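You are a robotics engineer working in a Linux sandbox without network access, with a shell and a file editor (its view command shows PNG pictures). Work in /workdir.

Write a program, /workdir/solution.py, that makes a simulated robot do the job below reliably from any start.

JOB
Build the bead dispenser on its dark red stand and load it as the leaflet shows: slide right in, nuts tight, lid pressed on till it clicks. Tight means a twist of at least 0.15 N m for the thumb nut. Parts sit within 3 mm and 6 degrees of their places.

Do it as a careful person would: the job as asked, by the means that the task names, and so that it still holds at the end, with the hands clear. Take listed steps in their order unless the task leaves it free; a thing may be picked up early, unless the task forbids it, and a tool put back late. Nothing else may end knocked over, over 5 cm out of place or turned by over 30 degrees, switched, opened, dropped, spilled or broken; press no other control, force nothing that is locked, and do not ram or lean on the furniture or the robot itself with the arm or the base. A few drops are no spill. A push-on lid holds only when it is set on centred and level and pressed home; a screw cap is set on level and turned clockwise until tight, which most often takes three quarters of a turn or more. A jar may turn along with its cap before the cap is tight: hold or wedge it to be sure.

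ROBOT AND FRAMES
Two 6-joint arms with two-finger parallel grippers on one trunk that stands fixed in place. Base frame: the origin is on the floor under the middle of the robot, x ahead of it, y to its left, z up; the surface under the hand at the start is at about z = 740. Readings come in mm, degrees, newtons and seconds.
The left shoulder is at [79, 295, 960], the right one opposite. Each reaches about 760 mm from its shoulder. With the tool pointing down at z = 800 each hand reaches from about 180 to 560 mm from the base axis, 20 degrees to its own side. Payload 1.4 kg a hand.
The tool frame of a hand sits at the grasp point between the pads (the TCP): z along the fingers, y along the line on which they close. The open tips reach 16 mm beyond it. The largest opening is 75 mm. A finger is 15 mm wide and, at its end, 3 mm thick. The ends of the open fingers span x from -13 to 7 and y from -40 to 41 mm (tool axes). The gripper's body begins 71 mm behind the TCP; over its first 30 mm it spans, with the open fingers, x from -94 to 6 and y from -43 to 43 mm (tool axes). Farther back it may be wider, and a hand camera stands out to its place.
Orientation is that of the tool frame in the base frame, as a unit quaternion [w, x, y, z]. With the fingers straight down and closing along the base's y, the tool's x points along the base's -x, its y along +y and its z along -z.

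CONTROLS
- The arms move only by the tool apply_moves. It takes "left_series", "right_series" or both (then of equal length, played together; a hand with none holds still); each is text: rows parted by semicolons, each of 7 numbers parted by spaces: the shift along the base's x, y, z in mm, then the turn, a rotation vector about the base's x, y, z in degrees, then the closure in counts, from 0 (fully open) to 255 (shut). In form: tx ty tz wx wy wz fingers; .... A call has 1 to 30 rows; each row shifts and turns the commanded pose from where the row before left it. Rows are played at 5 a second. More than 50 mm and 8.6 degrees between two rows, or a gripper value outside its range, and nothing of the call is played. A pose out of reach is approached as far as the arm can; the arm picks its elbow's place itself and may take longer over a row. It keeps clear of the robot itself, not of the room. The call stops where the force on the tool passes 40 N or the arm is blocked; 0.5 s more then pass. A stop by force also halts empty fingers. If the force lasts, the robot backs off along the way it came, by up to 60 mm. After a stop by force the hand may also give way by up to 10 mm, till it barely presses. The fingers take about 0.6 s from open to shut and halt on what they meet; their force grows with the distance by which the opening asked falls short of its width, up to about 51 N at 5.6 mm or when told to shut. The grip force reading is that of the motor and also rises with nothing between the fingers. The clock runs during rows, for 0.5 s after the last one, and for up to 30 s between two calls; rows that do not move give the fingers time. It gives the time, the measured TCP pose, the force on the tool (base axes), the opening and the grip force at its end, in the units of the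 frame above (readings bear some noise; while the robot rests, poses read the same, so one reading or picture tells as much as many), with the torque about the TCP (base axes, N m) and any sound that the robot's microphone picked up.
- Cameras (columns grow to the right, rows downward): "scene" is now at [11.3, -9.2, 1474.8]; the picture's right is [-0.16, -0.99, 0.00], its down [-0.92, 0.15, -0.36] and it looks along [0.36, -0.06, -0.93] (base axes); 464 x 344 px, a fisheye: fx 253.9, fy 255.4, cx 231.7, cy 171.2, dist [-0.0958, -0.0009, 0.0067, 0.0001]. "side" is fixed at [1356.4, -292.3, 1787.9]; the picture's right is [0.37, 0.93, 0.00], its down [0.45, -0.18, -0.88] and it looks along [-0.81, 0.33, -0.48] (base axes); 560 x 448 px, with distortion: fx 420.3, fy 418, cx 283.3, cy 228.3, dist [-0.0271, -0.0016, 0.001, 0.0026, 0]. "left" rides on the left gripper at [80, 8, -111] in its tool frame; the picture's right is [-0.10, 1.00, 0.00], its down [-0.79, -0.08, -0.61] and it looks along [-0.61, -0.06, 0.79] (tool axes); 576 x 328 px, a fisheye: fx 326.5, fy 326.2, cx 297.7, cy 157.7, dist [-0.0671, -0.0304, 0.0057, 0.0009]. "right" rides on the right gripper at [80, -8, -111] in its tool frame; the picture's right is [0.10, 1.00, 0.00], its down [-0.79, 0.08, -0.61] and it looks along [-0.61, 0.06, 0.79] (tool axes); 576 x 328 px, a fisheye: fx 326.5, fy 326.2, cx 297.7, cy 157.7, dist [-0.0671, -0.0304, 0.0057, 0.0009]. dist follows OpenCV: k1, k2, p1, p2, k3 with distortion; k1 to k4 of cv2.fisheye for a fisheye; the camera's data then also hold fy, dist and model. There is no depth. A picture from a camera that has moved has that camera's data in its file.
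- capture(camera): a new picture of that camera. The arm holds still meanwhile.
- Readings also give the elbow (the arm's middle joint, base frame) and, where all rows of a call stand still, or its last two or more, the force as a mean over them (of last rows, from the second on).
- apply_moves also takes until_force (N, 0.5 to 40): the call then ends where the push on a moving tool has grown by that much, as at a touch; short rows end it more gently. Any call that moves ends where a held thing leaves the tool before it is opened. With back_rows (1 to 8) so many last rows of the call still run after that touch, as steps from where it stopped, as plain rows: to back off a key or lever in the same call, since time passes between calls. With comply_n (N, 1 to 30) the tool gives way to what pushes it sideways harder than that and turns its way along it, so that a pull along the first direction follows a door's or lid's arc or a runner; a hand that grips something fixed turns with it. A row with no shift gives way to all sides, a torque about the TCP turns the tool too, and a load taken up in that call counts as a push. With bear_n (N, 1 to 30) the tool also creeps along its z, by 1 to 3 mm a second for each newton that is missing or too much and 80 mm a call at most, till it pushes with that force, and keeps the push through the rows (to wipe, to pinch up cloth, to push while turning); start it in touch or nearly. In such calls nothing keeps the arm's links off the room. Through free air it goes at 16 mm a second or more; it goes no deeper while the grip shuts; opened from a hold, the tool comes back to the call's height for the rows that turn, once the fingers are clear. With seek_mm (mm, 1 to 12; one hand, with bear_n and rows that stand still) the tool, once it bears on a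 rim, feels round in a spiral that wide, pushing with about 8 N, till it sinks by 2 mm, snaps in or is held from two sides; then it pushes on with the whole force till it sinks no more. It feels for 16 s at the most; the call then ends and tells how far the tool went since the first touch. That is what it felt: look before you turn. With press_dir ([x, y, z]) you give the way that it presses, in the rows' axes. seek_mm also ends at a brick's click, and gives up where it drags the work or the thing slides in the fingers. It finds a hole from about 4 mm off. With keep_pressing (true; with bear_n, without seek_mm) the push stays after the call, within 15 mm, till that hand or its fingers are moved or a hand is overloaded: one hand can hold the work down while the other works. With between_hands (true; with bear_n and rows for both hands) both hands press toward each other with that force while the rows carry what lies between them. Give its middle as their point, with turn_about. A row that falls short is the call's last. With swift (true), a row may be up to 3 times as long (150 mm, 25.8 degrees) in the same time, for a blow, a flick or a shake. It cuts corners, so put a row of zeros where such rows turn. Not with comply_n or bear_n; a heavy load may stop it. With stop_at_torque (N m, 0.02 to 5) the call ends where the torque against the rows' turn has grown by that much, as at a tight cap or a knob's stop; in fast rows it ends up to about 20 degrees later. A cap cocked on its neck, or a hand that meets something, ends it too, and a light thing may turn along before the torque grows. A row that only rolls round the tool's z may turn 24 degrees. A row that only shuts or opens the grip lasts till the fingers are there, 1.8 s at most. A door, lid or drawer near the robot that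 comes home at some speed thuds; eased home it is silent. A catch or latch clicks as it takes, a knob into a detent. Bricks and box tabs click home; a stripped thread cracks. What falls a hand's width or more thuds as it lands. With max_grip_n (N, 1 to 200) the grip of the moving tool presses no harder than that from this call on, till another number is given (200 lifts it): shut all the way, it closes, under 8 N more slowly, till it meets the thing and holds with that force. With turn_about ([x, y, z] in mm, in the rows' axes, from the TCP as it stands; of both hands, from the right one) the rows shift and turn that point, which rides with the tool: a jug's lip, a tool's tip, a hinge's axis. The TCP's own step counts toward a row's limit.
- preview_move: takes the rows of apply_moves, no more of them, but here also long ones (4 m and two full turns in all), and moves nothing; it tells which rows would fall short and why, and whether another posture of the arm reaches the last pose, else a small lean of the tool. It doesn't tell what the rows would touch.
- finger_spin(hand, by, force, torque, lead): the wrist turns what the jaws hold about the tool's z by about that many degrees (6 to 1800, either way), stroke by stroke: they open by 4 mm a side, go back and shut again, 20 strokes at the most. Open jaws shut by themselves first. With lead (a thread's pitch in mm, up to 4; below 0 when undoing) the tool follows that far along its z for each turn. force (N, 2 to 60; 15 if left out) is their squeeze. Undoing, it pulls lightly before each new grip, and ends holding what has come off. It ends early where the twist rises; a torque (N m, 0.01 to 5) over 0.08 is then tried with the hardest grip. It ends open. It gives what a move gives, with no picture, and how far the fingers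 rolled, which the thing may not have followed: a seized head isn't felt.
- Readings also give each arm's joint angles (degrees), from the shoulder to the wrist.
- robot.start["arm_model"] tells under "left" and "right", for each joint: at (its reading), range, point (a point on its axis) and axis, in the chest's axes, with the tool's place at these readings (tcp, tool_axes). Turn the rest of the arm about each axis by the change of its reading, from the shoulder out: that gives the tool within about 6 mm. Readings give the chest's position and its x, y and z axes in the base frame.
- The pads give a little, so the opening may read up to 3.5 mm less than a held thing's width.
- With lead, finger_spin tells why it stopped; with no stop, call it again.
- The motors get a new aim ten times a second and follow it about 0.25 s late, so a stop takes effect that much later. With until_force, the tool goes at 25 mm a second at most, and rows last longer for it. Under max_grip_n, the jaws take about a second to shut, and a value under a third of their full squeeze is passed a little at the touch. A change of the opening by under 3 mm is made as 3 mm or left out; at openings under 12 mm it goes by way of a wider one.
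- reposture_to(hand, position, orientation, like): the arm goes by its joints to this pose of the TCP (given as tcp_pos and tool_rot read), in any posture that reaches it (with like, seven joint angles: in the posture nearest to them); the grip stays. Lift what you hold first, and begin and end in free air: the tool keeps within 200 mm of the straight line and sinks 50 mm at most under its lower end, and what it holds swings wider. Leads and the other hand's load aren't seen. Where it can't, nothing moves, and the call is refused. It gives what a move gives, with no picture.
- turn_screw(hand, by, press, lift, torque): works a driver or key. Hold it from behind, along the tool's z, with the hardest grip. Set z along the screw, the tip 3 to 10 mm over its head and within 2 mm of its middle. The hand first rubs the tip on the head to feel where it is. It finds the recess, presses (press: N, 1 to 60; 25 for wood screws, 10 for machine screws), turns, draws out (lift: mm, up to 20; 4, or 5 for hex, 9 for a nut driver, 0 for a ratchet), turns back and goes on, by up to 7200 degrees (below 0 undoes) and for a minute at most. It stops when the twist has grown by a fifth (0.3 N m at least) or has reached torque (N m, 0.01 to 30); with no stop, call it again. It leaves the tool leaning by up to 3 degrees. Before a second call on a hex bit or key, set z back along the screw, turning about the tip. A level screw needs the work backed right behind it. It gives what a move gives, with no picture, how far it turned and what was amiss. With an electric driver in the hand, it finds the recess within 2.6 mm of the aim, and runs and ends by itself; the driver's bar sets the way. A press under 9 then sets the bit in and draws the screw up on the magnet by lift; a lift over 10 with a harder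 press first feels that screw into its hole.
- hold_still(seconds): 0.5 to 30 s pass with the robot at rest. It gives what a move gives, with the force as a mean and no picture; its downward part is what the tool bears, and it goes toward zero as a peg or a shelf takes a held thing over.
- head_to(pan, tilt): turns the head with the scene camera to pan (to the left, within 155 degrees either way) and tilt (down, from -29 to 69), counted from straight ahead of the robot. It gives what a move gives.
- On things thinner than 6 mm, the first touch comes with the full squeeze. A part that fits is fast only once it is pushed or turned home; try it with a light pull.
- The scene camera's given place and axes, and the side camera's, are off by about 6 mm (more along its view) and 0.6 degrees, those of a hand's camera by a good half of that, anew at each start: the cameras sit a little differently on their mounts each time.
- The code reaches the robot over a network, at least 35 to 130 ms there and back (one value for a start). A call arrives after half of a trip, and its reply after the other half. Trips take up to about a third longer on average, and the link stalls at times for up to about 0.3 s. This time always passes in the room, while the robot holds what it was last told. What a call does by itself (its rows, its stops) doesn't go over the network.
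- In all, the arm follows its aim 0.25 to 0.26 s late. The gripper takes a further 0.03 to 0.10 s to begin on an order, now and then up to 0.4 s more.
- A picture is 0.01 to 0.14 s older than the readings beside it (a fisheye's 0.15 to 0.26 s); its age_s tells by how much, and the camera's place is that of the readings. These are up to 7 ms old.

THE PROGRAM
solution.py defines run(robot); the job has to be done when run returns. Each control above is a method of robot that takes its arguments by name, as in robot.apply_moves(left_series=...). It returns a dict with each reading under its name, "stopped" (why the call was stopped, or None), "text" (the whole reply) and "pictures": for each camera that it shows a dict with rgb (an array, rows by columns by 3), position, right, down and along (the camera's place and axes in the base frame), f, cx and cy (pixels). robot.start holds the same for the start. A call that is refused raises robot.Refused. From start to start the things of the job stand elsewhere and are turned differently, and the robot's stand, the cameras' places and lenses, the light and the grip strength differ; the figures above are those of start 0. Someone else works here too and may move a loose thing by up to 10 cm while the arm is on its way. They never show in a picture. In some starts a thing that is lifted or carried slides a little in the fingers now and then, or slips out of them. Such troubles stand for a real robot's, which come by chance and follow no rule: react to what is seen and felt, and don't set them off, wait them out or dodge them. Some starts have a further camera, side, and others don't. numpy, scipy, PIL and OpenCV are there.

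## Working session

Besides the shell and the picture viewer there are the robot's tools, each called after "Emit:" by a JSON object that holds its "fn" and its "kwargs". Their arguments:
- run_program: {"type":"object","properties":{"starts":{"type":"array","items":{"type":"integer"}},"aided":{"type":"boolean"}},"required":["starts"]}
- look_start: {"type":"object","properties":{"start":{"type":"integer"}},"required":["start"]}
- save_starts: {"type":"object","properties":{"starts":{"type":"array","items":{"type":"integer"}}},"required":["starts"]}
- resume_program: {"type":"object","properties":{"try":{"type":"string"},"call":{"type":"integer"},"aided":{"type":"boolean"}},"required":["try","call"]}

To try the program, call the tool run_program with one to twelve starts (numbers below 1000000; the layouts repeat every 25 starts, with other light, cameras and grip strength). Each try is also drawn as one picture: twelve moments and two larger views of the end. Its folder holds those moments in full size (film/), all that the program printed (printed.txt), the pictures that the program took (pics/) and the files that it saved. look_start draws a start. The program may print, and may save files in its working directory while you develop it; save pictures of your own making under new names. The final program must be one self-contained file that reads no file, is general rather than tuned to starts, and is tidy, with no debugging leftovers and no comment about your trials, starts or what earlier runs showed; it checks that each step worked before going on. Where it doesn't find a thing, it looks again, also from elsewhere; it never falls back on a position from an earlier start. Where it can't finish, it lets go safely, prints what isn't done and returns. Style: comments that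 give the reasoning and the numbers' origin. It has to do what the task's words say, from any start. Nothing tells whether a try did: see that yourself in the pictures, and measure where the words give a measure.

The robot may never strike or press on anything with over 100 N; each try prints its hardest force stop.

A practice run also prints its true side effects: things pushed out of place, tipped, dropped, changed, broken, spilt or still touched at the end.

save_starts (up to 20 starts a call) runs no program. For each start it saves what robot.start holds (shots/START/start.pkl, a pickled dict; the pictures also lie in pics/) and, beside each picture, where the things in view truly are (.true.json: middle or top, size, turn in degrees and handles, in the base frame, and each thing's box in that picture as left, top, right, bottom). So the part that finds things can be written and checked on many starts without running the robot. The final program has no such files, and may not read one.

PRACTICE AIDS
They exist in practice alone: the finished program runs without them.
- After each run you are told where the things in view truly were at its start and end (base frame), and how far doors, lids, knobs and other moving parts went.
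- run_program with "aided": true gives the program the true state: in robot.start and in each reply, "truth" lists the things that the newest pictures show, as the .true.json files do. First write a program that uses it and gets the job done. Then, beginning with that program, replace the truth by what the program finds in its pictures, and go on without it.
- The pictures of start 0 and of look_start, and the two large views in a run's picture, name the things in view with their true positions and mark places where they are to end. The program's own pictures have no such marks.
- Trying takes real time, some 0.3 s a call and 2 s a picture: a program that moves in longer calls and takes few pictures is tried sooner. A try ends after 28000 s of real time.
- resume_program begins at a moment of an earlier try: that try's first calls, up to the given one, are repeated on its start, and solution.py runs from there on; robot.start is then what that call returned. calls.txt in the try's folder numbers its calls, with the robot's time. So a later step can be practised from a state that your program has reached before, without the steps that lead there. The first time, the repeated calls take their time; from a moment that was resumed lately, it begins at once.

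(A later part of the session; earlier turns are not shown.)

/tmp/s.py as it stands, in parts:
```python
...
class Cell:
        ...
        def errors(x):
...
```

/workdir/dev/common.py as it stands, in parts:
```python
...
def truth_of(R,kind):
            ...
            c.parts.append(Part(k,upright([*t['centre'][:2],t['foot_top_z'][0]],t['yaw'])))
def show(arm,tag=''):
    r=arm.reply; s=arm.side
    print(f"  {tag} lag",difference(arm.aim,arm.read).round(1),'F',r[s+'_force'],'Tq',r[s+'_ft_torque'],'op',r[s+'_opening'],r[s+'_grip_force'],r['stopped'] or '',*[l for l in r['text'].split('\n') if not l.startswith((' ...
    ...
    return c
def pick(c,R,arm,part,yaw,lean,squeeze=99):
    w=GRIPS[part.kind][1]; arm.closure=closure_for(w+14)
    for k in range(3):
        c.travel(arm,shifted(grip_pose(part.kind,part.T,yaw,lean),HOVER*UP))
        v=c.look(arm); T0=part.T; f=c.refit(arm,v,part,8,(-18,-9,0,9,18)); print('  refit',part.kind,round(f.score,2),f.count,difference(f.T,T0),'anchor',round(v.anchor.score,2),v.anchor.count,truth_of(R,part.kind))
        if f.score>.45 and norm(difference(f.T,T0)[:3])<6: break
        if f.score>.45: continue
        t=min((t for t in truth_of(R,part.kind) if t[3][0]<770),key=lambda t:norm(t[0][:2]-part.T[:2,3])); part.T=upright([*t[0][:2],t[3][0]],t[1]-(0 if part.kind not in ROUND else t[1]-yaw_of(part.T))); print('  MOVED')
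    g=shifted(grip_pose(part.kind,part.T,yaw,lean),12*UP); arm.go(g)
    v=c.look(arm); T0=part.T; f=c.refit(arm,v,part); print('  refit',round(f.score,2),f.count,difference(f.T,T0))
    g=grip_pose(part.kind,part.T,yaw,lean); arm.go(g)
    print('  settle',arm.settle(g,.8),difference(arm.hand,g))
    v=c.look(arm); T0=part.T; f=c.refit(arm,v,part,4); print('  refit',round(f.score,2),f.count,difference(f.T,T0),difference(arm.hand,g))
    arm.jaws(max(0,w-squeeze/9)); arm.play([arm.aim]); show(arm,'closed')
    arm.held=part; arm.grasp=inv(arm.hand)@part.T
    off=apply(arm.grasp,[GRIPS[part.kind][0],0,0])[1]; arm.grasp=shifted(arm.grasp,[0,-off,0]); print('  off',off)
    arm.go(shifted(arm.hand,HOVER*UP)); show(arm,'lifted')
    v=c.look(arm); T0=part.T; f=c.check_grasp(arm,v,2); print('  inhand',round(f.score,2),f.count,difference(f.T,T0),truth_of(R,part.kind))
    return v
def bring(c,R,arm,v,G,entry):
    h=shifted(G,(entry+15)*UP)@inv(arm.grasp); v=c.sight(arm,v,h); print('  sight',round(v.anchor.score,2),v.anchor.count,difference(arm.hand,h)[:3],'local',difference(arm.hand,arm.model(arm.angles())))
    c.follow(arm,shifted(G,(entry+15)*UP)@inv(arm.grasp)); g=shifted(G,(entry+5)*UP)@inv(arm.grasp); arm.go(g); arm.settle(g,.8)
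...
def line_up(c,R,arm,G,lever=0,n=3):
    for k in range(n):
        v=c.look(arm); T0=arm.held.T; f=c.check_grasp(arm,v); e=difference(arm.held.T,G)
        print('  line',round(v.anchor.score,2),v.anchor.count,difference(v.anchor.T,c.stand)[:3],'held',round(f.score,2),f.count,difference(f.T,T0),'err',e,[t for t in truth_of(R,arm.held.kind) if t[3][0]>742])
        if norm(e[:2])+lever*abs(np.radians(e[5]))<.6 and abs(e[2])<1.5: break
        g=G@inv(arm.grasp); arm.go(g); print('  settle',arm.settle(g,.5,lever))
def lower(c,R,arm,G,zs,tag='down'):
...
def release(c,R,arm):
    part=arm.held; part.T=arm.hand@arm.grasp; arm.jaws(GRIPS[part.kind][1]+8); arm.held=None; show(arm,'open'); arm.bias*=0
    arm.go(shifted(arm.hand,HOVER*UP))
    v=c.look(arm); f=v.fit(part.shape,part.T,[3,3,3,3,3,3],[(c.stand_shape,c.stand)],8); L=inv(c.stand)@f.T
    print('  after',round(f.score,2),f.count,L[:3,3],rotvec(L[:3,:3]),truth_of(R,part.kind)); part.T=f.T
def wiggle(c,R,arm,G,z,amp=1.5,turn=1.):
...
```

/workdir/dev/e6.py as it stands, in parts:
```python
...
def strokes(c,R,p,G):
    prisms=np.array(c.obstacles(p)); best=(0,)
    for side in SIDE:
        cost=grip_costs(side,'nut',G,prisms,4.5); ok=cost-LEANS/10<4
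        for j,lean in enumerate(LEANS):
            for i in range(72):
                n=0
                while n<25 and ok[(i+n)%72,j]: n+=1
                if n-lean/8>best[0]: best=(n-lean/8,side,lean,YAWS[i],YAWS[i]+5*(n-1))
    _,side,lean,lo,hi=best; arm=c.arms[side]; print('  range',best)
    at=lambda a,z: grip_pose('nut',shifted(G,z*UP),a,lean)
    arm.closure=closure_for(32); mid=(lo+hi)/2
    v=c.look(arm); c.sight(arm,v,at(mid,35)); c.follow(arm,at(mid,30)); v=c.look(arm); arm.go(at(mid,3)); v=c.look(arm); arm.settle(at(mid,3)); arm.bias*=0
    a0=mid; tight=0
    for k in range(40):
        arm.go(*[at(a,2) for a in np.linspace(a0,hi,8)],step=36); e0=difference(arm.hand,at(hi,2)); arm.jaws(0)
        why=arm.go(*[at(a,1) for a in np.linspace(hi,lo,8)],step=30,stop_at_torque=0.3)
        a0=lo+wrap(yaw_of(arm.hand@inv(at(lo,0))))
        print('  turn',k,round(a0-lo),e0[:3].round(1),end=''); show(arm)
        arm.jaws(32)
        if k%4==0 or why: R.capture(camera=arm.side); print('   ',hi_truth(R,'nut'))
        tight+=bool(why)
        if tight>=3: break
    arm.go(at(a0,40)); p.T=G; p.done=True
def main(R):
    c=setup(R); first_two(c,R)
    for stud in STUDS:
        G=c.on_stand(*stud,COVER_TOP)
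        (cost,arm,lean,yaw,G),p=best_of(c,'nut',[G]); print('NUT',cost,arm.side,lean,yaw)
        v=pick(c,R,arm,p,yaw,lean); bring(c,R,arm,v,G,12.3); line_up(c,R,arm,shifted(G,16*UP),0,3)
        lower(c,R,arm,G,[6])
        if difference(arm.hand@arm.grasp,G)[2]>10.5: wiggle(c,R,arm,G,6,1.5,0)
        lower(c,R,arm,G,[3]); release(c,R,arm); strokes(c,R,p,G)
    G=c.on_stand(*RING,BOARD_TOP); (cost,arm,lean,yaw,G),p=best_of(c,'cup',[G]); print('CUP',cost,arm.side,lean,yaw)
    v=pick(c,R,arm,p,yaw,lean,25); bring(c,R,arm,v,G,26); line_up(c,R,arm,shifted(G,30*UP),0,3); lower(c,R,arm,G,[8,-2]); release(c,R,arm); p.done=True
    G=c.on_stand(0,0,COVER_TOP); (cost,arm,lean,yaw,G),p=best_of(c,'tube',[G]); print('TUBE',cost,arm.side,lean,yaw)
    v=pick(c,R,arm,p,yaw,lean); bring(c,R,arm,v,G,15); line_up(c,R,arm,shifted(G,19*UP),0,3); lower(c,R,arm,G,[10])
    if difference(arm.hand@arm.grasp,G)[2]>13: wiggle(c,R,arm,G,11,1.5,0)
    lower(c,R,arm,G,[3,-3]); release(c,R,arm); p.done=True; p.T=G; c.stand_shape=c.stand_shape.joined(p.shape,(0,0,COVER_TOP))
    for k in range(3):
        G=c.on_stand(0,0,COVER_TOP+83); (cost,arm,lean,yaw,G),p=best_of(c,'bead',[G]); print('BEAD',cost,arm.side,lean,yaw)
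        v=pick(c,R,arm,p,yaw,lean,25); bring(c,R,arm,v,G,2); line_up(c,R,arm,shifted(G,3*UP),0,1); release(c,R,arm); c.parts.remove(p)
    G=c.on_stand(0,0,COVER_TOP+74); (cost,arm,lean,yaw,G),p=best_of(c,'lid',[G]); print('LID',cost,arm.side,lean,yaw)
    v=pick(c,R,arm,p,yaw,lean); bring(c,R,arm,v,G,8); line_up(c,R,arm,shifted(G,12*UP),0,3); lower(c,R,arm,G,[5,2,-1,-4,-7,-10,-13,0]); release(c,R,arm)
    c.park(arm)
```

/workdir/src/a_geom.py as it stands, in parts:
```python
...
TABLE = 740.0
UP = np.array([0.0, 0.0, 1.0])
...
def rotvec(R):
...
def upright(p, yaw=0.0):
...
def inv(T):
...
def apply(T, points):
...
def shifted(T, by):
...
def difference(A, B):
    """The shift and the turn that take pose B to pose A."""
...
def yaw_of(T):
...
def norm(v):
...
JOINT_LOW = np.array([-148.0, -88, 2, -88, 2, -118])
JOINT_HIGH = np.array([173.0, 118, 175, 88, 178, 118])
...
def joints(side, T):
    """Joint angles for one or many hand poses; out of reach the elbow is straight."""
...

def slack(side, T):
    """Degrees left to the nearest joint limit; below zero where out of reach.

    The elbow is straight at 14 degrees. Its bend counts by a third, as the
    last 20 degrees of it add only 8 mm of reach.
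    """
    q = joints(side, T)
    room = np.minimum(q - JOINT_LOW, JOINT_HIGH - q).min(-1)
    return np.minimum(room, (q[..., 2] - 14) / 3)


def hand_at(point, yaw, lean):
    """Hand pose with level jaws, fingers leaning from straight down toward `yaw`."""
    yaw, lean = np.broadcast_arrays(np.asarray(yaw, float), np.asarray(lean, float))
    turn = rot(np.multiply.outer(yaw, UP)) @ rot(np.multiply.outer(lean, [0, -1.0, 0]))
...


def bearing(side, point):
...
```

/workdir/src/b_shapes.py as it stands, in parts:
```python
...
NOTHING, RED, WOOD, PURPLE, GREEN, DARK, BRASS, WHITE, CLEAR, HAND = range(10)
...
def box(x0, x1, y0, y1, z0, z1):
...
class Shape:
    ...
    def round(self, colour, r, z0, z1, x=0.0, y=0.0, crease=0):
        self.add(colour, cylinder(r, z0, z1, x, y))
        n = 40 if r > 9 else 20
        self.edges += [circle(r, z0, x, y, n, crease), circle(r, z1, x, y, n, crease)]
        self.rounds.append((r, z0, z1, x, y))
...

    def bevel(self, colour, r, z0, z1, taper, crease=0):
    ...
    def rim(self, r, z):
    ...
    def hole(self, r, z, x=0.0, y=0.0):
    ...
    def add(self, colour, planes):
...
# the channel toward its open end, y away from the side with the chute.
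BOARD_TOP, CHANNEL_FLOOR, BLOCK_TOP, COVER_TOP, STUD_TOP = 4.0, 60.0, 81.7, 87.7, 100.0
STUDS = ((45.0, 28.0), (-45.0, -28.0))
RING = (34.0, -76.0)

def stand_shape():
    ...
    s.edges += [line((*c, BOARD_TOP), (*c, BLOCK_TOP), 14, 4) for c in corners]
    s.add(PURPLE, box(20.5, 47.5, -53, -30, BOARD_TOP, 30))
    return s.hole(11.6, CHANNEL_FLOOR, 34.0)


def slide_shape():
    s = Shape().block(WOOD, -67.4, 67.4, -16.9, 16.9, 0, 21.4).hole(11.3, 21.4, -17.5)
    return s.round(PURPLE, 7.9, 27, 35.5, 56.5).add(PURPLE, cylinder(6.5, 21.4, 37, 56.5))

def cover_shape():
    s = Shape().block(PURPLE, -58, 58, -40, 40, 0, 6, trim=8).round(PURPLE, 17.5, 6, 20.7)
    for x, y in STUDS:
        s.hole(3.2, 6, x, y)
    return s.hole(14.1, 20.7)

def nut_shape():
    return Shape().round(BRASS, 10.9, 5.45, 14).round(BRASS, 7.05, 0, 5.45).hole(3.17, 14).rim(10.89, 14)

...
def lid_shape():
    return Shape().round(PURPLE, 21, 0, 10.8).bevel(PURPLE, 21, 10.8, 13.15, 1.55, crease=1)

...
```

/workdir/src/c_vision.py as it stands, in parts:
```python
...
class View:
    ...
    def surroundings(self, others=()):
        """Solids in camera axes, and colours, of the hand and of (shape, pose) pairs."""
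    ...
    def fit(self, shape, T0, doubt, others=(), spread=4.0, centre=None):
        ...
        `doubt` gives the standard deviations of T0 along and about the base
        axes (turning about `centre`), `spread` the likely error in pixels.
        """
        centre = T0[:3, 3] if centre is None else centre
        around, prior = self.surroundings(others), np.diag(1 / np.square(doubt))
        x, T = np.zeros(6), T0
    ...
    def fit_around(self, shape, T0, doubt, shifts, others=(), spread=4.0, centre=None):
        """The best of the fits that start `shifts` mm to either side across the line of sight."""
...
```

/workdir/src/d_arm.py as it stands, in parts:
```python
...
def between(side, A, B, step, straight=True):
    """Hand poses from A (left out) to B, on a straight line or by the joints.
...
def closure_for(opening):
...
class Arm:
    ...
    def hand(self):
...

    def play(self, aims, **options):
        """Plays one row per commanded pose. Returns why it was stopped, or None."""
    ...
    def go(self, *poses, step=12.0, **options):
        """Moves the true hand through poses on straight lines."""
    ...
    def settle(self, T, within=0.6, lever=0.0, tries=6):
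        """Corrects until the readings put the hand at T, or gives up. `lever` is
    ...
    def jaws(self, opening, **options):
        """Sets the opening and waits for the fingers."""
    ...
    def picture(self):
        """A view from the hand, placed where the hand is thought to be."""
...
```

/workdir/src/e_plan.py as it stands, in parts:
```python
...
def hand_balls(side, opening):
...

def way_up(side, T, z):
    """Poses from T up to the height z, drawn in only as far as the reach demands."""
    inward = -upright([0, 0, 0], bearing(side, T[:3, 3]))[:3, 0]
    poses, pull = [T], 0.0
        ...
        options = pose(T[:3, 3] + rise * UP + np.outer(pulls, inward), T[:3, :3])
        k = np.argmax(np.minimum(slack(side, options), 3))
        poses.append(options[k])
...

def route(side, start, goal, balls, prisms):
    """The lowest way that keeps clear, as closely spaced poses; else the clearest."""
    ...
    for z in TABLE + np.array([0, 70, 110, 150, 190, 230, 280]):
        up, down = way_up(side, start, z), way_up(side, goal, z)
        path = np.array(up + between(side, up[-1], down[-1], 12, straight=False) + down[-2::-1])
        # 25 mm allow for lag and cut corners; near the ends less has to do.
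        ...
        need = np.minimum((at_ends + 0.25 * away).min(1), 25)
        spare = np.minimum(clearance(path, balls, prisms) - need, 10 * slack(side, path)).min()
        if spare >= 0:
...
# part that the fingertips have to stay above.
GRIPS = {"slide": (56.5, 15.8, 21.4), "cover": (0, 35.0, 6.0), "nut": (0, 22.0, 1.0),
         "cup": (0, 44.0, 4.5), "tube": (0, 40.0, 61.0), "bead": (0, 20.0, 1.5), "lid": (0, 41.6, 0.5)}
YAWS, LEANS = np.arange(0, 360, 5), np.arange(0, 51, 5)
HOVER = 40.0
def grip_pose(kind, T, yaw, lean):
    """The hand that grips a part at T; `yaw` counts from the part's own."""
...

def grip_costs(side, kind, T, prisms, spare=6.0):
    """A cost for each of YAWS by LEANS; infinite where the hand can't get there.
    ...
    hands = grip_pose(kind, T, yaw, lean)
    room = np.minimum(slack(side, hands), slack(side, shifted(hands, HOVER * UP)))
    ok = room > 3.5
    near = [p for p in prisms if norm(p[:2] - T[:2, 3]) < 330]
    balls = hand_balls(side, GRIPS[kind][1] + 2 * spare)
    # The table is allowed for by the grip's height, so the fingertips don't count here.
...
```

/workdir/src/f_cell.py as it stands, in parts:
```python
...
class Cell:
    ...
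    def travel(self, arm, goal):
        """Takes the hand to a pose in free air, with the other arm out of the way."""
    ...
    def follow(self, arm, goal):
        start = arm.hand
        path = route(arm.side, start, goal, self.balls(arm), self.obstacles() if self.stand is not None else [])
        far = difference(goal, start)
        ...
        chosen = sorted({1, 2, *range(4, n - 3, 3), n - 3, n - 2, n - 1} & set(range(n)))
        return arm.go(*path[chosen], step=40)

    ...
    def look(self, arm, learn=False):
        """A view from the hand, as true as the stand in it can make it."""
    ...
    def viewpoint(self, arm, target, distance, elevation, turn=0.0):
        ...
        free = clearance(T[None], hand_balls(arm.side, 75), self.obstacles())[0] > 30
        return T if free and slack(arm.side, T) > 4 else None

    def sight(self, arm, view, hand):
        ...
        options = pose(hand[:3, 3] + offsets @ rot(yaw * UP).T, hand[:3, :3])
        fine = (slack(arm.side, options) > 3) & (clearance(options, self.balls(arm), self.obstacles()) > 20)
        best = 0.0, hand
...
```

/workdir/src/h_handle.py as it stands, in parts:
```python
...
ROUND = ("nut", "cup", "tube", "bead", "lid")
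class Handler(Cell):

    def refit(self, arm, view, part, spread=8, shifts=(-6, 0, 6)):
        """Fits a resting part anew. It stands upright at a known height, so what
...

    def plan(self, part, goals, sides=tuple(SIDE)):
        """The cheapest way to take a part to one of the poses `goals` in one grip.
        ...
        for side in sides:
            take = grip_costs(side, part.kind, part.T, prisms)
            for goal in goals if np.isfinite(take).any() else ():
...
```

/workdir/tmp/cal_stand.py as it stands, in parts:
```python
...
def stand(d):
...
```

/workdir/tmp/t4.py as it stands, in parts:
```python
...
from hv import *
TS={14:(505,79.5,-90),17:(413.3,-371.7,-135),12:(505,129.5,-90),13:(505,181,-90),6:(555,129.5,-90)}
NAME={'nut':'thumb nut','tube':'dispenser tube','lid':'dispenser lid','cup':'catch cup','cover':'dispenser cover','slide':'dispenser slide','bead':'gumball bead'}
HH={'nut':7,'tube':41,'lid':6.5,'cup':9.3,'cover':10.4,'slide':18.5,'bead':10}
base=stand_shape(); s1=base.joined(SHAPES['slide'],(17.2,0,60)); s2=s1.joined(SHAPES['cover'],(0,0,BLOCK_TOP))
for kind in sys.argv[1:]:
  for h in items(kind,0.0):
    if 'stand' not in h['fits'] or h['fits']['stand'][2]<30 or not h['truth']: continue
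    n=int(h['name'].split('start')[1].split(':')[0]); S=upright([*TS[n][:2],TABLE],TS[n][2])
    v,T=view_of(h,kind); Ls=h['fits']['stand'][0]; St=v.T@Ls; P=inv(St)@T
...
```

View /workdir/tmp/m.png

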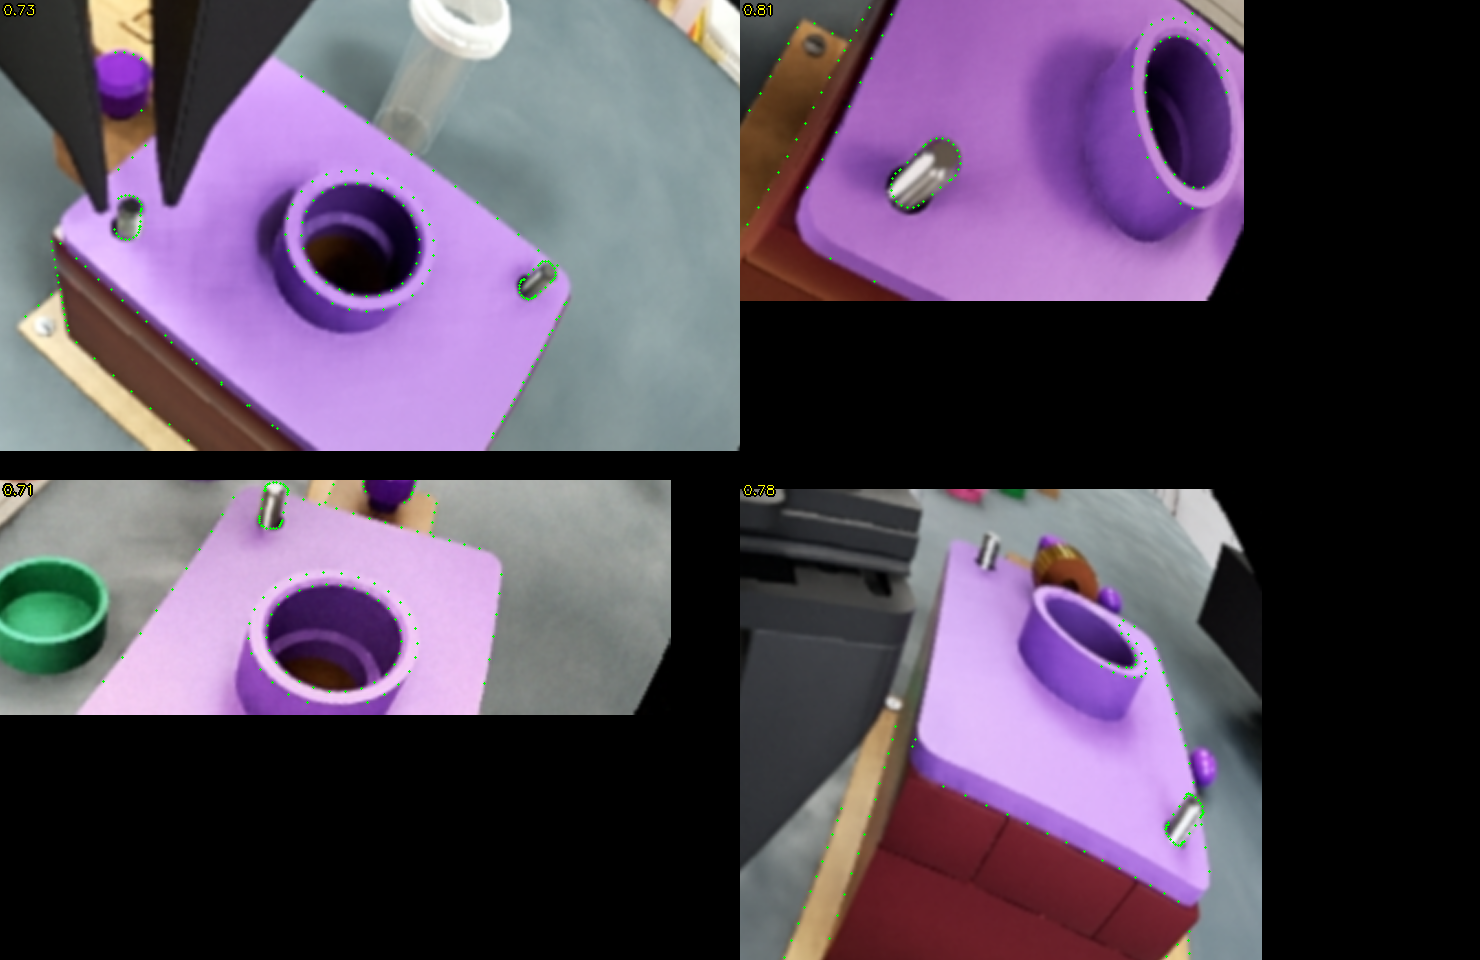

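```bash
cd /workdir && python3 - <<'E'
def sub(f,*pairs):
    s=open(f).read()
    for a,b in pairs:
        assert a in s,(f,a)
        s=s.replace(a,b)
    open(f,'w').write(s)
sub('src/b_shapes.py',
 ("4.0, 60.0, 81.7, 87.7, 100.0","4.0, 60.0, 81.7, 87.7, 98.0"),
 ("RING = (34.0, -76.0)","RING = (33.7, -75.7)"),
 ("""    s.add(PURPLE, box(20.5, 47.5, -53, -30, BOARD_TOP, 30))
""","""    s.add(PURPLE, box(20.5, 47.5, -53, -30, BOARD_TOP, 30))
    for x, y in STUDS:
        s.round(WHITE, 3, BLOCK_TOP, STUD_TOP, x, y)
"""),
 ("n = 40 if r > 9 else 20","n = 40 if r > 9 else 20 if r > 5 else 10"),
 ("""0, 6, trim=8).round(PURPLE, 17.5, 6, 20.7)
    for x, y in STUDS:
        s.hole(3.2, 6, x, y)
    return s.hole(14.1, 20.7)""","""0, 6, trim=8).round(PURPLE, 17.8, 6, 20.6)
    return s.hole(14.2, 20.6).rim(17.79, 20.6)"""),
 ("round(BRASS, 10.9, 5.45, 14).round(BRASS, 7.05, 0, 5.45).hole(3.17, 14).rim(10.89, 14)","round(BRASS, 10.75, 5.45, 13.9).round(BRASS, 6.95, 0, 5.45).hole(3.13, 13.9).rim(10.74, 13.9)"),
 ("round(PURPLE, 21, 0, 10.8).bevel(PURPLE, 21, 10.8, 13.15, 1.55, crease=1)","round(PURPLE, 20.6, 0, 10.6).bevel(PURPLE, 20.6, 10.6, 12.9, 1.5, crease=1)"),
 ("s.round(PURPLE, 7.9, 27, 35.5, 56.5)","s.round(PURPLE, 7.8, 27.5, 35.8, 56.5)"))
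s=open('src/a_geom.py').read(); a=s.index('def slack'); b=s.index('def hand_at'); open('src/a_geom.py','w').write(s[:a]+s[b:])
sub('src/d_arm.py',
 ('''    def play(self, aims''','''    def slack(self, T):
        """Degrees left to the nearest joint limit at the true hand poses T.

        The elbow is straight at 14 degrees. Within 10 degrees of that, friction
        reads as tens of newtons, so this counts as the limit; and the bend
        counts by a third, as the last degrees add next to no reach.
        """
        q = joints(self.side, shifted(T, -self.errors[6:])) - self.errors[:6]
        return np.minimum(np.minimum(q - JOINT_LOW, JOINT_HIGH - q).min(-1), (q[..., 2] - 24) / 3)

    def play(self, aims'''))
sub('src/e_plan.py',
 ("def way_up(side, T, z)","def way_up(arm, T, z)"),("bearing(side, T[:3, 3])","bearing(arm.side, T[:3, 3])"),("slack(side, options)","arm.slack(options)"),
 ("def route(side, start","def route(arm, start"),("way_up(side, start, z), way_up(side, goal, z)","way_up(arm, start, z), way_up(arm, goal, z)"),("between(side, up","between(arm.side, up"),("slack(side, path)","arm.slack(path)"),
 ("def grip_costs(side, kind","def grip_costs(arm, kind"),("slack(side, hands), slack(side, shifted(hands, HOVER * UP))","arm.slack(hands), arm.slack(shifted(hands, HOVER * UP))"),("hand_balls(side, GRIPS","hand_balls(arm.side, GRIPS"),
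 ('"cover": (0, 35.0, 6.0)','"cover": (0, 35.6, 6.0)'),('"nut": (0, 22.0, 1.0)','"nut": (0, 21.7, 1.0)'),('"tube": (0, 40.0, 61.0)','"tube": (0, 40.0, 63.5)'),('"lid": (0, 41.6, 0.5)','"lid": (0, 41.5, 0.5)'))
sub('src/f_cell.py',
 ("route(arm.side, start","route(arm, start"),("slack(arm.side, T)","arm.slack(T)"),("slack(arm.side, options)","arm.slack(options)"),
 ("        return arm.go(*path[chosen], step=40)","""        stopped = arm.go(*path[chosen], step=40)
        # A row that falls short shifts the robot's command; in free air the lag stays small.
        lag = difference(arm.aim, arm.read)
        if norm(lag[:3]) > 8 or norm(lag[3:]) > 2.5:
            print("LAG", lag)
            arm.aim = arm.read
            stopped = arm.go(goal)
        return stopped"""))
sub('src/c_vision.py',
 ("prior = self.surroundings(others), np.diag(1 / np.square(doubt))","prior = self.surroundings(others), np.linalg.inv(doubt if np.ndim(doubt) > 1 else np.diag(np.square(doubt)))"),
 ("""axes (turning about `centre`), `spread` the likely error in pixels.""","""axes (turning about `centre`), or its covariance; `spread` is the likely
        error in pixels."""))
s=open('src/h_handle.py').read(); a=s.index('    def refit'); b=s.index('    def plan')
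s=s[:a]+'''    def refit(self, arm, part, doubt=None, shifts=(0,)):
        """Fits a resting part in a new picture; `doubt` is the last fit's covariance.

        The stand isn't used here. That way the pictures taken on the way down
        share one frame, and together they tell how far off the part is.
        """
        view = arm.picture()
        others = self.others(part) + [(self.stand_shape, self.stand)]
        turn = 0.01 if part.kind in ROUND else 5
        if doubt is None:
            doubt = np.diag(np.square([5, 5, 4 if part.kind == "bead" else 1.5, 0.4, 0.4, turn]))
        doubt = doubt + np.diag(np.square([0.4, 0.4, 0.3, 0.1, 0.1, turn / 50]))
        fit = view.fit_around(part.shape, part.T, doubt, shifts, others, 8 if len(shifts) > 1 else 5.5)
        if fit.score > 0.4 and fit.count >= 15:
            part.T = fit.T
        return fit

    def check_grasp(self, arm, view):
        """Fits the held part in the picture and updates its pose in the hand.

        The fingers hide its flanks, so its size tells little about its distance;
        that stays as it was measured on the table, unless it has slid.
        """
        part, others = arm.held, [(self.stand_shape, self.stand)]
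        centre = view.hand[:3, 3]
        along = (centre - view.T[:3, 3]) / norm(centre - view.T[:3, 3])
        doubt = np.diag(np.square([1.5, 1.5, 1.5, 1.5, 1.5, 0.01 if part.kind in ROUND else 2]))
        doubt[:3, :3] -= (1.5 ** 2 - 0.15 ** 2) * np.outer(along, along)
        fit = view.fit(part.shape, part.T, doubt, others, 5.5, centre)
        if fit.score < 0.4:
            f2 = view.fit_around(part.shape, part.T, [3, 3, 3, 4, 4, 0.01 if part.kind in ROUND else 4], (-8, -4, 0, 4, 8), others, 8, centre)
            print('   WIDE', fit.score, f2.score, difference(f2.T, part.T))
            fit = f2 if f2.score > fit.score + 0.15 else fit
        if fit.score > 0.3 and fit.count >= 15:
            part.T, arm.grasp = fit.T, inv(view.hand) @ fit.T
        return fit

'''+s[b:].replace("grip_costs(side,","grip_costs(self.arms[side],")
open('src/h_handle.py','w').write(s)
s=open('dev/common.py').read(); a=s.index('def pick'); b=s.index('def bring')
s=s[:a]+'''def pick(c,R,arm,part,yaw,lean,squeeze=99):
    w=GRIPS[part.kind][1]; arm.closure=closure_for(w+14); rest=part.T[2,3]
    for k in range(3):
        c.travel(arm,shifted(grip_pose(part.kind,part.T,yaw,lean),HOVER*UP))
        T0=part.T; f=c.refit(arm,part,None,(-18,-9,0,9,18)); print('  refit',part.kind,round(f.score,2),f.count,difference(f.T,T0))
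        part.T=upright([*part.T[:2,3],rest],yaw_of(part.T))
        if f.score>.4 and norm(difference(f.T,T0)[:3])<6: part.T=f.T; break
        if f.score>.4: continue
        t=min((t for t in truth_of(R,part.kind) if t[3][0]<770),key=lambda t:norm(t[0][:2]-part.T[:2,3])); part.T=upright([*t[0][:2],t[3][0]],t[1]-(0 if part.kind not in ROUND else t[1]-yaw_of(part.T))); print('  MOVED')
    G=lambda: grip_pose(part.kind,upright(part.T[:3,3],yaw_of(part.T)),yaw,lean)
    arm.go(shifted(G(),15*UP)); T0=part.T; f=c.refit(arm,part,f.cov); print('  refit',round(f.score,2),f.count,difference(f.T,T0))
    g=G(); arm.go(g); arm.settle(g,.8)
    T0=part.T; f=c.refit(arm,part,f.cov); print('  refit',round(f.score,2),f.count,difference(f.T,T0),'dz',round(part.T[2,3]-rest,1),difference(arm.hand,G())[:3])
    arm.jaws(max(0,w-squeeze/9)); arm.play([arm.aim]); show(arm,'closed')
    arm.held=part; arm.grasp=inv(arm.hand)@part.T
    off=apply(arm.grasp,[GRIPS[part.kind][0],0,0])[1]; arm.grasp=shifted(arm.grasp,[0,-off,0])
    arm.go(shifted(arm.hand,HOVER*UP))
    v=c.look(arm); T0=part.T; f=c.check_grasp(arm,v); print('  inhand',round(f.score,2),f.count,difference(f.T,T0),'op',arm.opening)
    return v
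'''+s[b:]
s=s.replace("[t for t in truth_of(R,arm.held.kind) if t[3][0]>742])","'TRUE',true_err(c,R,arm.held))")
s=s.replace("def show(","""TS={14:(505,79.5,-90),17:(413.3,-371.7,-135),12:(505,129.5,-90),13:(505,181,-90),6:(555,129.5,-90)}
HH={'nut':7,'tube':41,'lid':6.5,'cup':9.3,'cover':10.4,'slide':18.5,'bead':10}
def true_err(c,R,part):
    '''believed minus true, stand frame; then tilt'''
    t=min(TS.values(),key=lambda t:norm(np.subtract(t[:2],c.stand[:2,3]))); S=upright([*t[:2],TABLE],t[2]); P=apply(inv(c.stand)@part.T,[0,0,HH[part.kind]])
    L=[(P-apply(inv(S),t[0]),t[2]) for t in truth_of(R,part.kind)]
    return min(L,key=lambda e:norm(e[0])) if L else None
def show(""")
s=s.replace("""L[:3,3],rotvec(L[:3,:3]),truth_of(R,part.kind)); part.T=f.T""","""L[:3,3],rotvec(L[:3,:3]),end=' '); part.T=f.T; print(true_err(c,R,part))""")
s+='''def seek(c,R,arm,G,force=10,width=5):
    arm.play([arm.aim]*3,bear_n=force,seek_mm=width,press_dir=[0,0,-1]); print('  seek',difference(arm.hand@arm.grasp,G).round(1),end=''); show(arm)
    v=c.look(arm); T0=arm.held.T; f=c.check_grasp(arm,v); print('  seated',round(f.score,2),difference(arm.held.T,G).round(1),'TRUE',true_err(c,R,arm.held))
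'''
open('dev/common.py','w').write(s)
sub('dev/e6.py',
 ("grip_costs(side,'nut'","grip_costs(c.arms[side],'nut'"),
 ("""bring(c,R,arm,v,G,12.3); line_up(c,R,arm,shifted(G,16*UP),0,3)
        lower(c,R,arm,G,[6])
        if difference(arm.hand@arm.grasp,G)[2]>10.5: wiggle(c,R,arm,G,6,1.5,0)
        lower(c,R,arm,G,[3]); release""","""bring(c,R,arm,v,G,10.3); line_up(c,R,arm,shifted(G,14*UP),0,3)
        lower(c,R,arm,G,[10]); seek(c,R,arm,G); release"""),
 ("""lower(c,R,arm,G,[10])
    if difference(arm.hand@arm.grasp,G)[2]>13: wiggle(c,R,arm,G,11,1.5,0)
    lower(c,R,arm,G,[3,-3]); release""","""lower(c,R,arm,G,[14]); seek(c,R,arm,G,12); release"""),
 ("COVER_TOP+74","COVER_TOP+76"),
 ("lower(c,R,arm,G,[5,2,-1,-4,-7,-10,-13,0])","lower(c,R,arm,G,[6]); seek(c,R,arm,G,30)"),
 ("tight>=3","tight>=2 or arm.reply['clock']>1500"),("        arm.jaws(32)\n","        bare=arm.opening<15; arm.jaws(32)\n        if bare: break\n"),("stop_at_torque=0.3","stop_at_torque=0.35"))
E
./build.sh dev/wrap.py dev/common.py dev/e6.py
```

```text
1332 solution.py
```

Emit:
{"fn": "run_program", "kwargs": {"starts": [14,17,12], "aided": true}}

```text
start 14: the program ran to its end; ended at 768 s after 483 calls; force stops 0; side effects: none; picture: runs/011_start14/film.png
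truly, at the start (base frame, mm): dispenser slide middle [291.0, 345.0, 759.0], turned 80.0 degrees; dispenser cover middle [556.0, 239.0, 750.0], turned -178.0 degrees; dispenser tube middle [327.0, -252.0, 781.0], turned -106.0 degrees; catch cup middle [606.0, 29.0, 749.0], turned -134.0 degrees; gumball bead middle [517.0, -105.0, 764.0], turned -85.0 degrees; gumball bead middle [522.0, -155.0, 764.0], turned -85.0 degrees; gumball bead middle [547.0, -298.0, 750.0], turned 108.0 degrees; thumb nut middle [332.0, 221.0, 747.0], turned -155.0 degrees; thumb nut middle [329.0, 133.0, 747.0], turned -176.0 degrees; dispenser lid middle [602.0, -109.0, 746.0], turned 93.0 degrees; capsule cup middle [485.0, -398.0, 754.0], turned -90.0 degrees; puffy flower charm middle [544.0, -485.0, 746.0], turned -60.0 degrees; capsule cup middle [530.0, -326.0, 754.0], turned -90.0 degrees; puffy heart charm middle [555.0, -550.0, 746.0], turned -85.0 degrees; capsule cup middle [565.0, -400.0, 754.0], turned -90.0 degrees; puffy butterfly charm middle [551.0, -610.0, 746.0], turned -78.0 degrees
truly, at the end (base frame, mm): dispenser slide middle [505.0, 63.0, 819.0], turned -90.0 degrees; dispenser cover middle [505.0, 79.0, 832.0], turned 90.0 degrees; dispenser tube middle [505.0, 79.0, 868.0], turned -120.0 degrees; catch cup middle [430.0, 45.0, 753.0], turned -69.0 degrees; gumball bead middle [505.0, 80.0, 849.0], turned -132.0 degrees; gumball bead middle [505.0, 77.0, 829.0], turned -127.0 degrees; thumb nut middle [533.0, 35.0, 834.0], turned -104.0 degrees; thumb nut middle [506.0, 116.0, 838.0], turned 17.0 degrees; dispenser lid middle [505.0, 79.0, 910.0], turned 152.0 degrees; capsule cup middle [485.0, -398.0, 754.0], turned -90.0 degrees; puffy flower charm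 middle [544.0, -485.0, 746.0], turned -60.0 degrees; puffy heart charm middle [555.0, -550.0, 746.0], turned -85.0 degrees; puffy butterfly charm middle [551.0, -610.0, 746.0], turned -78.0 degrees

start 17: the program ran to its end; ended at 712 s after 447 calls; force stops 0; side effects: none; picture: runs/011_start17/film.png
truly, at the start (base frame, mm): dispenser slide middle [443.0, -5.0, 759.0], turned -41.0 degrees; dispenser cover middle [622.0, -198.0, 750.0], turned -134.0 degrees; dispenser tube middle [312.0, -568.0, 781.0], turned -179.0 degrees; catch cup middle [429.0, -471.0, 749.0], turned 89.0 degrees; gumball bead middle [291.0, -412.0, 762.0], turned 145.0 degrees; gumball bead middle [224.0, -370.0, 750.0], turned 89.0 degrees; gumball bead middle [149.0, -507.0, 750.0], turned -72.0 degrees; thumb nut middle [406.0, -145.0, 747.0], turned -140.0 degrees; thumb nut middle [555.0, -362.0, 747.0], turned 136.0 degrees; dispenser lid middle [264.0, -503.0, 746.0], turned -145.0 degrees; bead rest middle [226.0, -445.0, 747.0], turned -135.0 degrees; dispenser leaflet middle [494.0, -642.0, 873.0], turned -139.0 degrees
truly, at the end (base frame, mm): dispenser slide middle [401.0, -384.0, 819.0], turned -135.0 degrees; dispenser cover middle [414.0, -371.0, 832.0], turned -135.0 degrees; dispenser tube middle [358.0, -550.0, 757.0], turned -178.0 degrees; catch cup middle [337.0, -343.0, 753.0], turned -74.0 degrees; gumball bead middle [416.0, -371.0, 830.0], turned 140.0 degrees; gumball bead middle [412.0, -373.0, 810.0], turned -146.0 degrees; gumball bead middle [550.0, -240.0, 750.0], turned 129.0 degrees; thumb nut middle [432.0, -406.0, 834.0], turned 83.0 degrees; thumb nut middle [426.0, -320.0, 834.0], turned 103.0 degrees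; dispenser lid middle [414.0, -371.0, 843.0], turned 62.0 degrees; bead rest middle [226.0, -445.0, 747.0], turned -135.0 degrees; capsule cup middle [145.0, -675.0, 754.0], turned -135.0 degrees; capsule cup middle [62.0, -695.0, 754.0], turned -135.0 degrees; capsule cup middle [117.0, -753.0, 754.0], turned -135.0 degrees; dispenser leaflet middle [494.0, -642.0, 873.0], turned -139.0 degrees; puffy flower charm middle [43.0, -798.0, 746.0], turned -105.0 degrees

start 12: the program ran to its end; ended at 1076 s after 605 calls; force stops 0; side effects: none; picture: runs/011_start12/film.png
truly, at the start (base frame, mm): dispenser slide middle [356.0, 352.0, 759.0], turned -95.0 degrees; dispenser cover middle [546.0, 367.0, 750.0], turned -93.0 degrees; dispenser tube middle [602.0, -13.0, 781.0], turned 174.0 degrees; catch cup middle [589.0, -117.0, 749.0], turned 169.0 degrees; gumball bead middle [507.0, 33.0, 750.0], turned 19.0 degrees; gumball bead middle [358.0, -74.0, 750.0], turned 10.0 degrees; gumball bead middle [397.0, -117.0, 750.0], turned 141.0 degrees; thumb nut middle [339.0, 161.0, 747.0], turned -45.0 degrees; thumb nut middle [499.0, 244.0, 747.0], turned -101.0 degrees; dispenser lid middle [530.0, 1.0, 746.0], turned -158.0 degrees; capsule cup middle [485.0, -348.0, 754.0], turned -90.0 degrees; puffy flower charm middle [545.0, -434.0, 746.0], turned -60.0 degrees; bead rest middle [423.0, -46.0, 747.0], turned -83.0 degrees; capsule cup middle [530.0, -275.0, 754.0], turned -90.0 degrees; capsule cup middle [565.0, -350.0, 754.0], turned -90.0 degrees; puffy heart charm middle [555.0, -500.0, 746.0], turned -85.0 degrees
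truly, at the end (base frame, mm): dispenser slide middle [461.0, 281.0, 759.0], turned -90.0 degrees; dispenser cover middle [504.0, 131.0, 832.0], turned 90.0 degrees; dispenser tube middle [505.0, 130.0, 868.0], turned 105.0 degrees; catch cup middle [428.0, 96.0, 753.0], turned 161.0 degrees; gumball bead middle [507.0, 130.0, 810.0], turned -33.0 degrees; gumball bead middle [500.0, 170.0, 810.0], turned -173.0 degrees; gumball bead middle [423.0, 90.0, 758.0], turned -132.0 degrees; thumb nut middle [533.0, 85.0, 834.0], turned -91.0 degrees; thumb nut middle [477.0, 175.0, 834.0], turned 97.0 degrees; dispenser lid middle [505.0, 130.0, 910.0], turned 140.0 degrees; capsule cup middle [485.0, -348.0, 754.0], turned -90.0 degrees
```

```bash
cd /workdir && sed -E 's/lag \[[^]]*\]//; s/Tq \[[^]]*, ([^],]*)\]/Tz \1/; s/stopped in row ([0-9]+).*/STOP \1/; s/array//; s/ +/ /g' runs/011_start14/out.txt | grep -v '^ settle\|^ sight\|^ closed\|^ open\|^ refit [a-z]' | sed -n '/^NUT/,$p' | awk '/^ line/{l=$0;next} {if(l){print l;l=""} print}' | grep -v "^ refit.*\]$" | cut -c1-330 | sed '/^BEAD/,/^LID/{/^LID/!d}'
```

```text
NUT 8.144407144151824 left 25 45
 inhand 0.91 56 [-0.16 -0.08 0.33 0.38 -0.01 0. ] op 21.1
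 line 0.79 126 [-0.22 0.51 -0.49] held 0.85 56 [-0.03 -0.01 0. 0.02 0.15 0. ] err [ 0.57 -0.5 0.55 0.05 0. 0.21] TRUE (([ 0. , -0.43, 0.25]), 2)
 z 10 [-1.1 0.2 10.4 -0.2 0.2 -0.1] down F [2.9, -1.8, 1.0] Tz -0.01 op 21.1 56.5 
 seek [-1.1 -1.5 1.3 0.4 0.9 -1.1] F [-2.3, 2.9, 11.9] Tz -0.14 op 21.1 56.7 the left tool went since the first touch: [0.8, -0.5, -2.5]
 seated 0.92 [ 1.1 -1.2 4.5 0.5 0.7 -1.1] TRUE (([ 1.81, 1.14, -0.79]), 0)
 after 0.89 95 [44.73 27.16 93.79] [-1.23 0.92 13.93] (([ 0.33, -0.68, 0.79]), 0)
 range (np.float64(20.0), 'left', np.int64(40), np.int64(345), np.int64(465))
 turn 0 2 [ 8. -2.5 -2.8] F [5.6, -0.9, 2.2] Tz -0.02 op 19.8 57.0 STOP 22
 [([533.0, 35.0, 840.0], 161.0, 0, [833.0, 847.0])]
 turn 1 0 [0.9 1.6 0.1] F [-6.4, -2.5, 0.9] Tz 0.06 op 21.1 56.8 
 turn 2 0 [1.3 1.5 0.6] F [-7.7, -0.8, 0.8] Tz 0.04 op 19.8 56.3 
 turn 3 0 [1.3 2. 1. ] F [-9.1, -1.7, 0.5] Tz 0.04 op 20.8 56.9 
 turn 4 1 [1.4 0.9 0.5] F [-7.1, -0.9, 0.4] Tz 0.07 op 21.1 57.4 
 [([533.0, 35.0, 839.0], 50.0, 0, [832.0, 846.0])]
 turn 5 0 [ 1.4 1.3 -0.2] F [-5.3, -1.6, 0.4] Tz 0.07 op 19.8 57.2 
 turn 6 0 [1.6 1.7 0.7] F [-8.9, -0.4, 0.3] Tz 0.08 op 20.8 57.1 
 turn 7 0 [1.1 1.6 0.3] F [-9.0, -0.1, 0.4] Tz 0.07 op 20.8 57.0 
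 turn 8 0 [1.9 1.4 0.7] F [-8.4, -1.1, 0.2] Tz 0.07 op 19.8 56.6 
 [([533.0, 35.0, 837.0], -68.0, 0, [830.0, 844.0])]
 turn 9 0 [1.3 1.8 0.5] F [-7.7, -1.1, -0.1] Tz 0.05 op 20.8 56.8 
 turn 10 1 [0.9 1.6 0.3] F [-7.1, -1.4, 0.7] Tz 0.08 op 21.1 56.9 
 turn 11 0 [2. 1.5 1.2] F [-8.0, -2.0, 0.6] Tz 0.1 op 19.8 57.2 
 turn 12 0 [1.6 1.2 0.3] F [-8.0, -2.3, 0.2] Tz 0.07 op 20.8 56.9 
 [([533.0, 35.0, 836.0], 170.0, 0, [829.0, 843.0])]
 turn 13 1 [1.6 1.8 0.4] F [-8.6, -2.7, -0.3] Tz 0.03 op 21.1 57.0 
 turn 14 0 [1.1 1. 0.6] F [-8.8, -0.1, 0.4] Tz 0.08 op 19.5 56.8 
 turn 15 0 [1. 1.6 0.8] F [-8.5, -1.3, -0.8] Tz 0.07 op 20.8 57.2 
 turn 16 0 [1.6 1.6 0.9] F [-9.5, -1.1, -0.5] Tz 0.06 op 21.1 57.4 
 [([533.0, 35.0, 835.0], 51.0, 0, [828.0, 842.0])]
 turn 17 1 [1.5 1.1 1.2] F [8.8, -4.8, 0.2] Tz 0.0 op 19.5 56.9 
 turn 18 85 [1.7 1.6 0.4] F [-3.3, 2.5, -1.5] Tz -0.03 op 20.8 56.4 STOP 8
 [([533.0, 35.0, 834.0], -104.0, 0, [827.0, 841.0])]
NUT 2.75 left 0 30
 inhand 0.68 50 [ 1.75 0.88 -1.1 1.11 -1.32 0. ] op 19.8
 WIDE 0.3144786391617255 0.6119572618259833 [ 2.52 2.51 -4.72 0.39 -0.06 -0. ]
 line 0.61 203 [1.2 1.71 1.24] held 0.67 52 [-0.05 0.03 -0.02 0.06 0.05 0. ] err [-1.02 -1.81 -2.21 0.09 -0.01 -0.08] TRUE (([-0.68, -0.02, 0.49]), 4)
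 z 10 [ 0.9 -0.5 12.3 0.2 -0.1 -0. ] down F [-1.1, 0.5, 0.7] Tz 0.0 op 19.8 50.0 
 seek [-0.7 -3.6 9.3 -0.3 2.5 -0.9] F [3.3, 1.7, 13.8] Tz -0.06 op 19.8 50.1 the left tool went since the first touch: [0.8, -0.6, -0.1]
 seated 0.65 [ 0.3 -2.5 10.7 -0.6 2.4 -0.7] TRUE (([-1.05, -0.44, 0.37]), 2)
 after 0.32 93 [-37.46 -24.86 95.84] [ -1.96 1.75 109.29] (([-7.02, 1.41, 4.83]), 90)
 range (np.float64(24.375), 'left', np.int64(5), np.int64(205), np.int64(325))
LAG [-12.58 2.69 6.77 2.1 -1.18 -1.17]
 turn 0 1 [-1.2 -1.5 -0.5] F [-0.1, 0.3, 0.6] Tz 0.19 op 5.1 57.0 
CUP 15.76927994702932 left 45 55
 inhand 0.67 65 [-0.1 -0.4 1.06 -0.69 0.96 0. ] op 42.9
 line 0.93 128 [ 0.22 -0.03 0.22] held 0.68 65 [-0.03 0.04 0.02 0.06 0.13 0. ] err [ 0.8 -0.5 -1.41 0.02 0.24 0.15] TRUE (([0.71, 1.14, 0.89]), 2)
 z 8 [-0.4 -0.1 8.6 0.1 0.3 0.1] down F [0.0, -1.0, 2.2] Tz 0.0 op 42.9 16.2 
 z -2 [ 0.7 -0.6 1. -0.1 0.1 0.1] down F [-2.9, 1.7, 7.5] Tz 0.05 op 42.9 16.2 
 after 0.71 84 [ 34.6 -75.39 5.38] [-0.03 -0.13 20.14] (([ 0.07, -0.39, 1.68]), 0)
TUBE 8.0 left 40 35
 WIDE 0.24629550494178373 0.4384669293310041 [-0.68 -2.36 8.46 -0.98 0.77 0. ]
 inhand 0.44 107 [-0.68 -2.36 8.46 -0.98 0.77 0. ] op 38.7
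 line 0.64 47 [ 0.21 -0.33 0.31] held 0.55 107 [0.01 0.06 0. 0.05 0.04 0. ] err [ 1.05 -0.21 -0.57 -0.07 -0.2 0.11] TRUE (([ 0.66, -1.1 , -0.88]), 1)
 z 14 [-0.2 0.2 14.2 0.1 0.2 0.1] down F [4.1, -0.3, 0.5] Tz 0.02 op 38.7 55.3 
 seek [ -1.5 -10. -2.1 -2.3 1.3 -0.2] F [2.4, 2.2, 10.2] Tz -0.02 op 38.7 55.1 the left tool went since the first touch: [0.9, -4.5, 0.3]
 WIDE 0.3852507251004378 0.4429030014136258 [ 0.42 7.63 0.51 3.56 -0.48 -0. ]
 seated 0.39 [ -1.1 -10.8 -1.5 -2.9 1.8 -0.2] TRUE (([ 5.25, -0.87, -1.9 ]), 4)
 after 0.37 105 [12.41 -1.75 87.58] [ -4.75 -5.04 -30.21] (([10.35, -1.59, -1.71]), 6)
LID 11.705658861404928 right 45 245
 inhand 0.85 48 [-0.03 -0.19 -0. -0.35 0. -0. ] op 40.6
 line 0.36 78 [ 1.45 -3.31 0.99] held 0.88 48 [-0. 0. -0.02 0.01 -0.04 0. ] err [ 0.56 -0.28 0.13 -0.08 -0.1 -0.1 ] TRUE (([ 1.77, -0.45, 2.33]), 1)
 z 6 [-1.3 -1.2 7.3 -0.1 0.3 -0.1] down F [5.2, 4.4, 1.1] Tz 0.01 op 40.6 55.1 
 seek [12. 6.5 -0.5 5. -7.6 0.8] F [-9.8, -7.2, 4.6] Tz 0.0 op 40.3 53.8 STOP 3
 WIDE 0.28288507440240324 0.519535547459611 [-5.31 3.5 2.83 -6.68 6.02 -0. ]
 seated 0.52 [ 7. 10.2 2.8 -1.8 -1.6 1.1] TRUE (([-1.93, -4.14, 1.95]), 10)
 after 0.52 52 [ -6.3 7.42 162.47] [ 0.77 2.56 -113.84] (([-6.73, 7.18, -1.04]), 0)
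```

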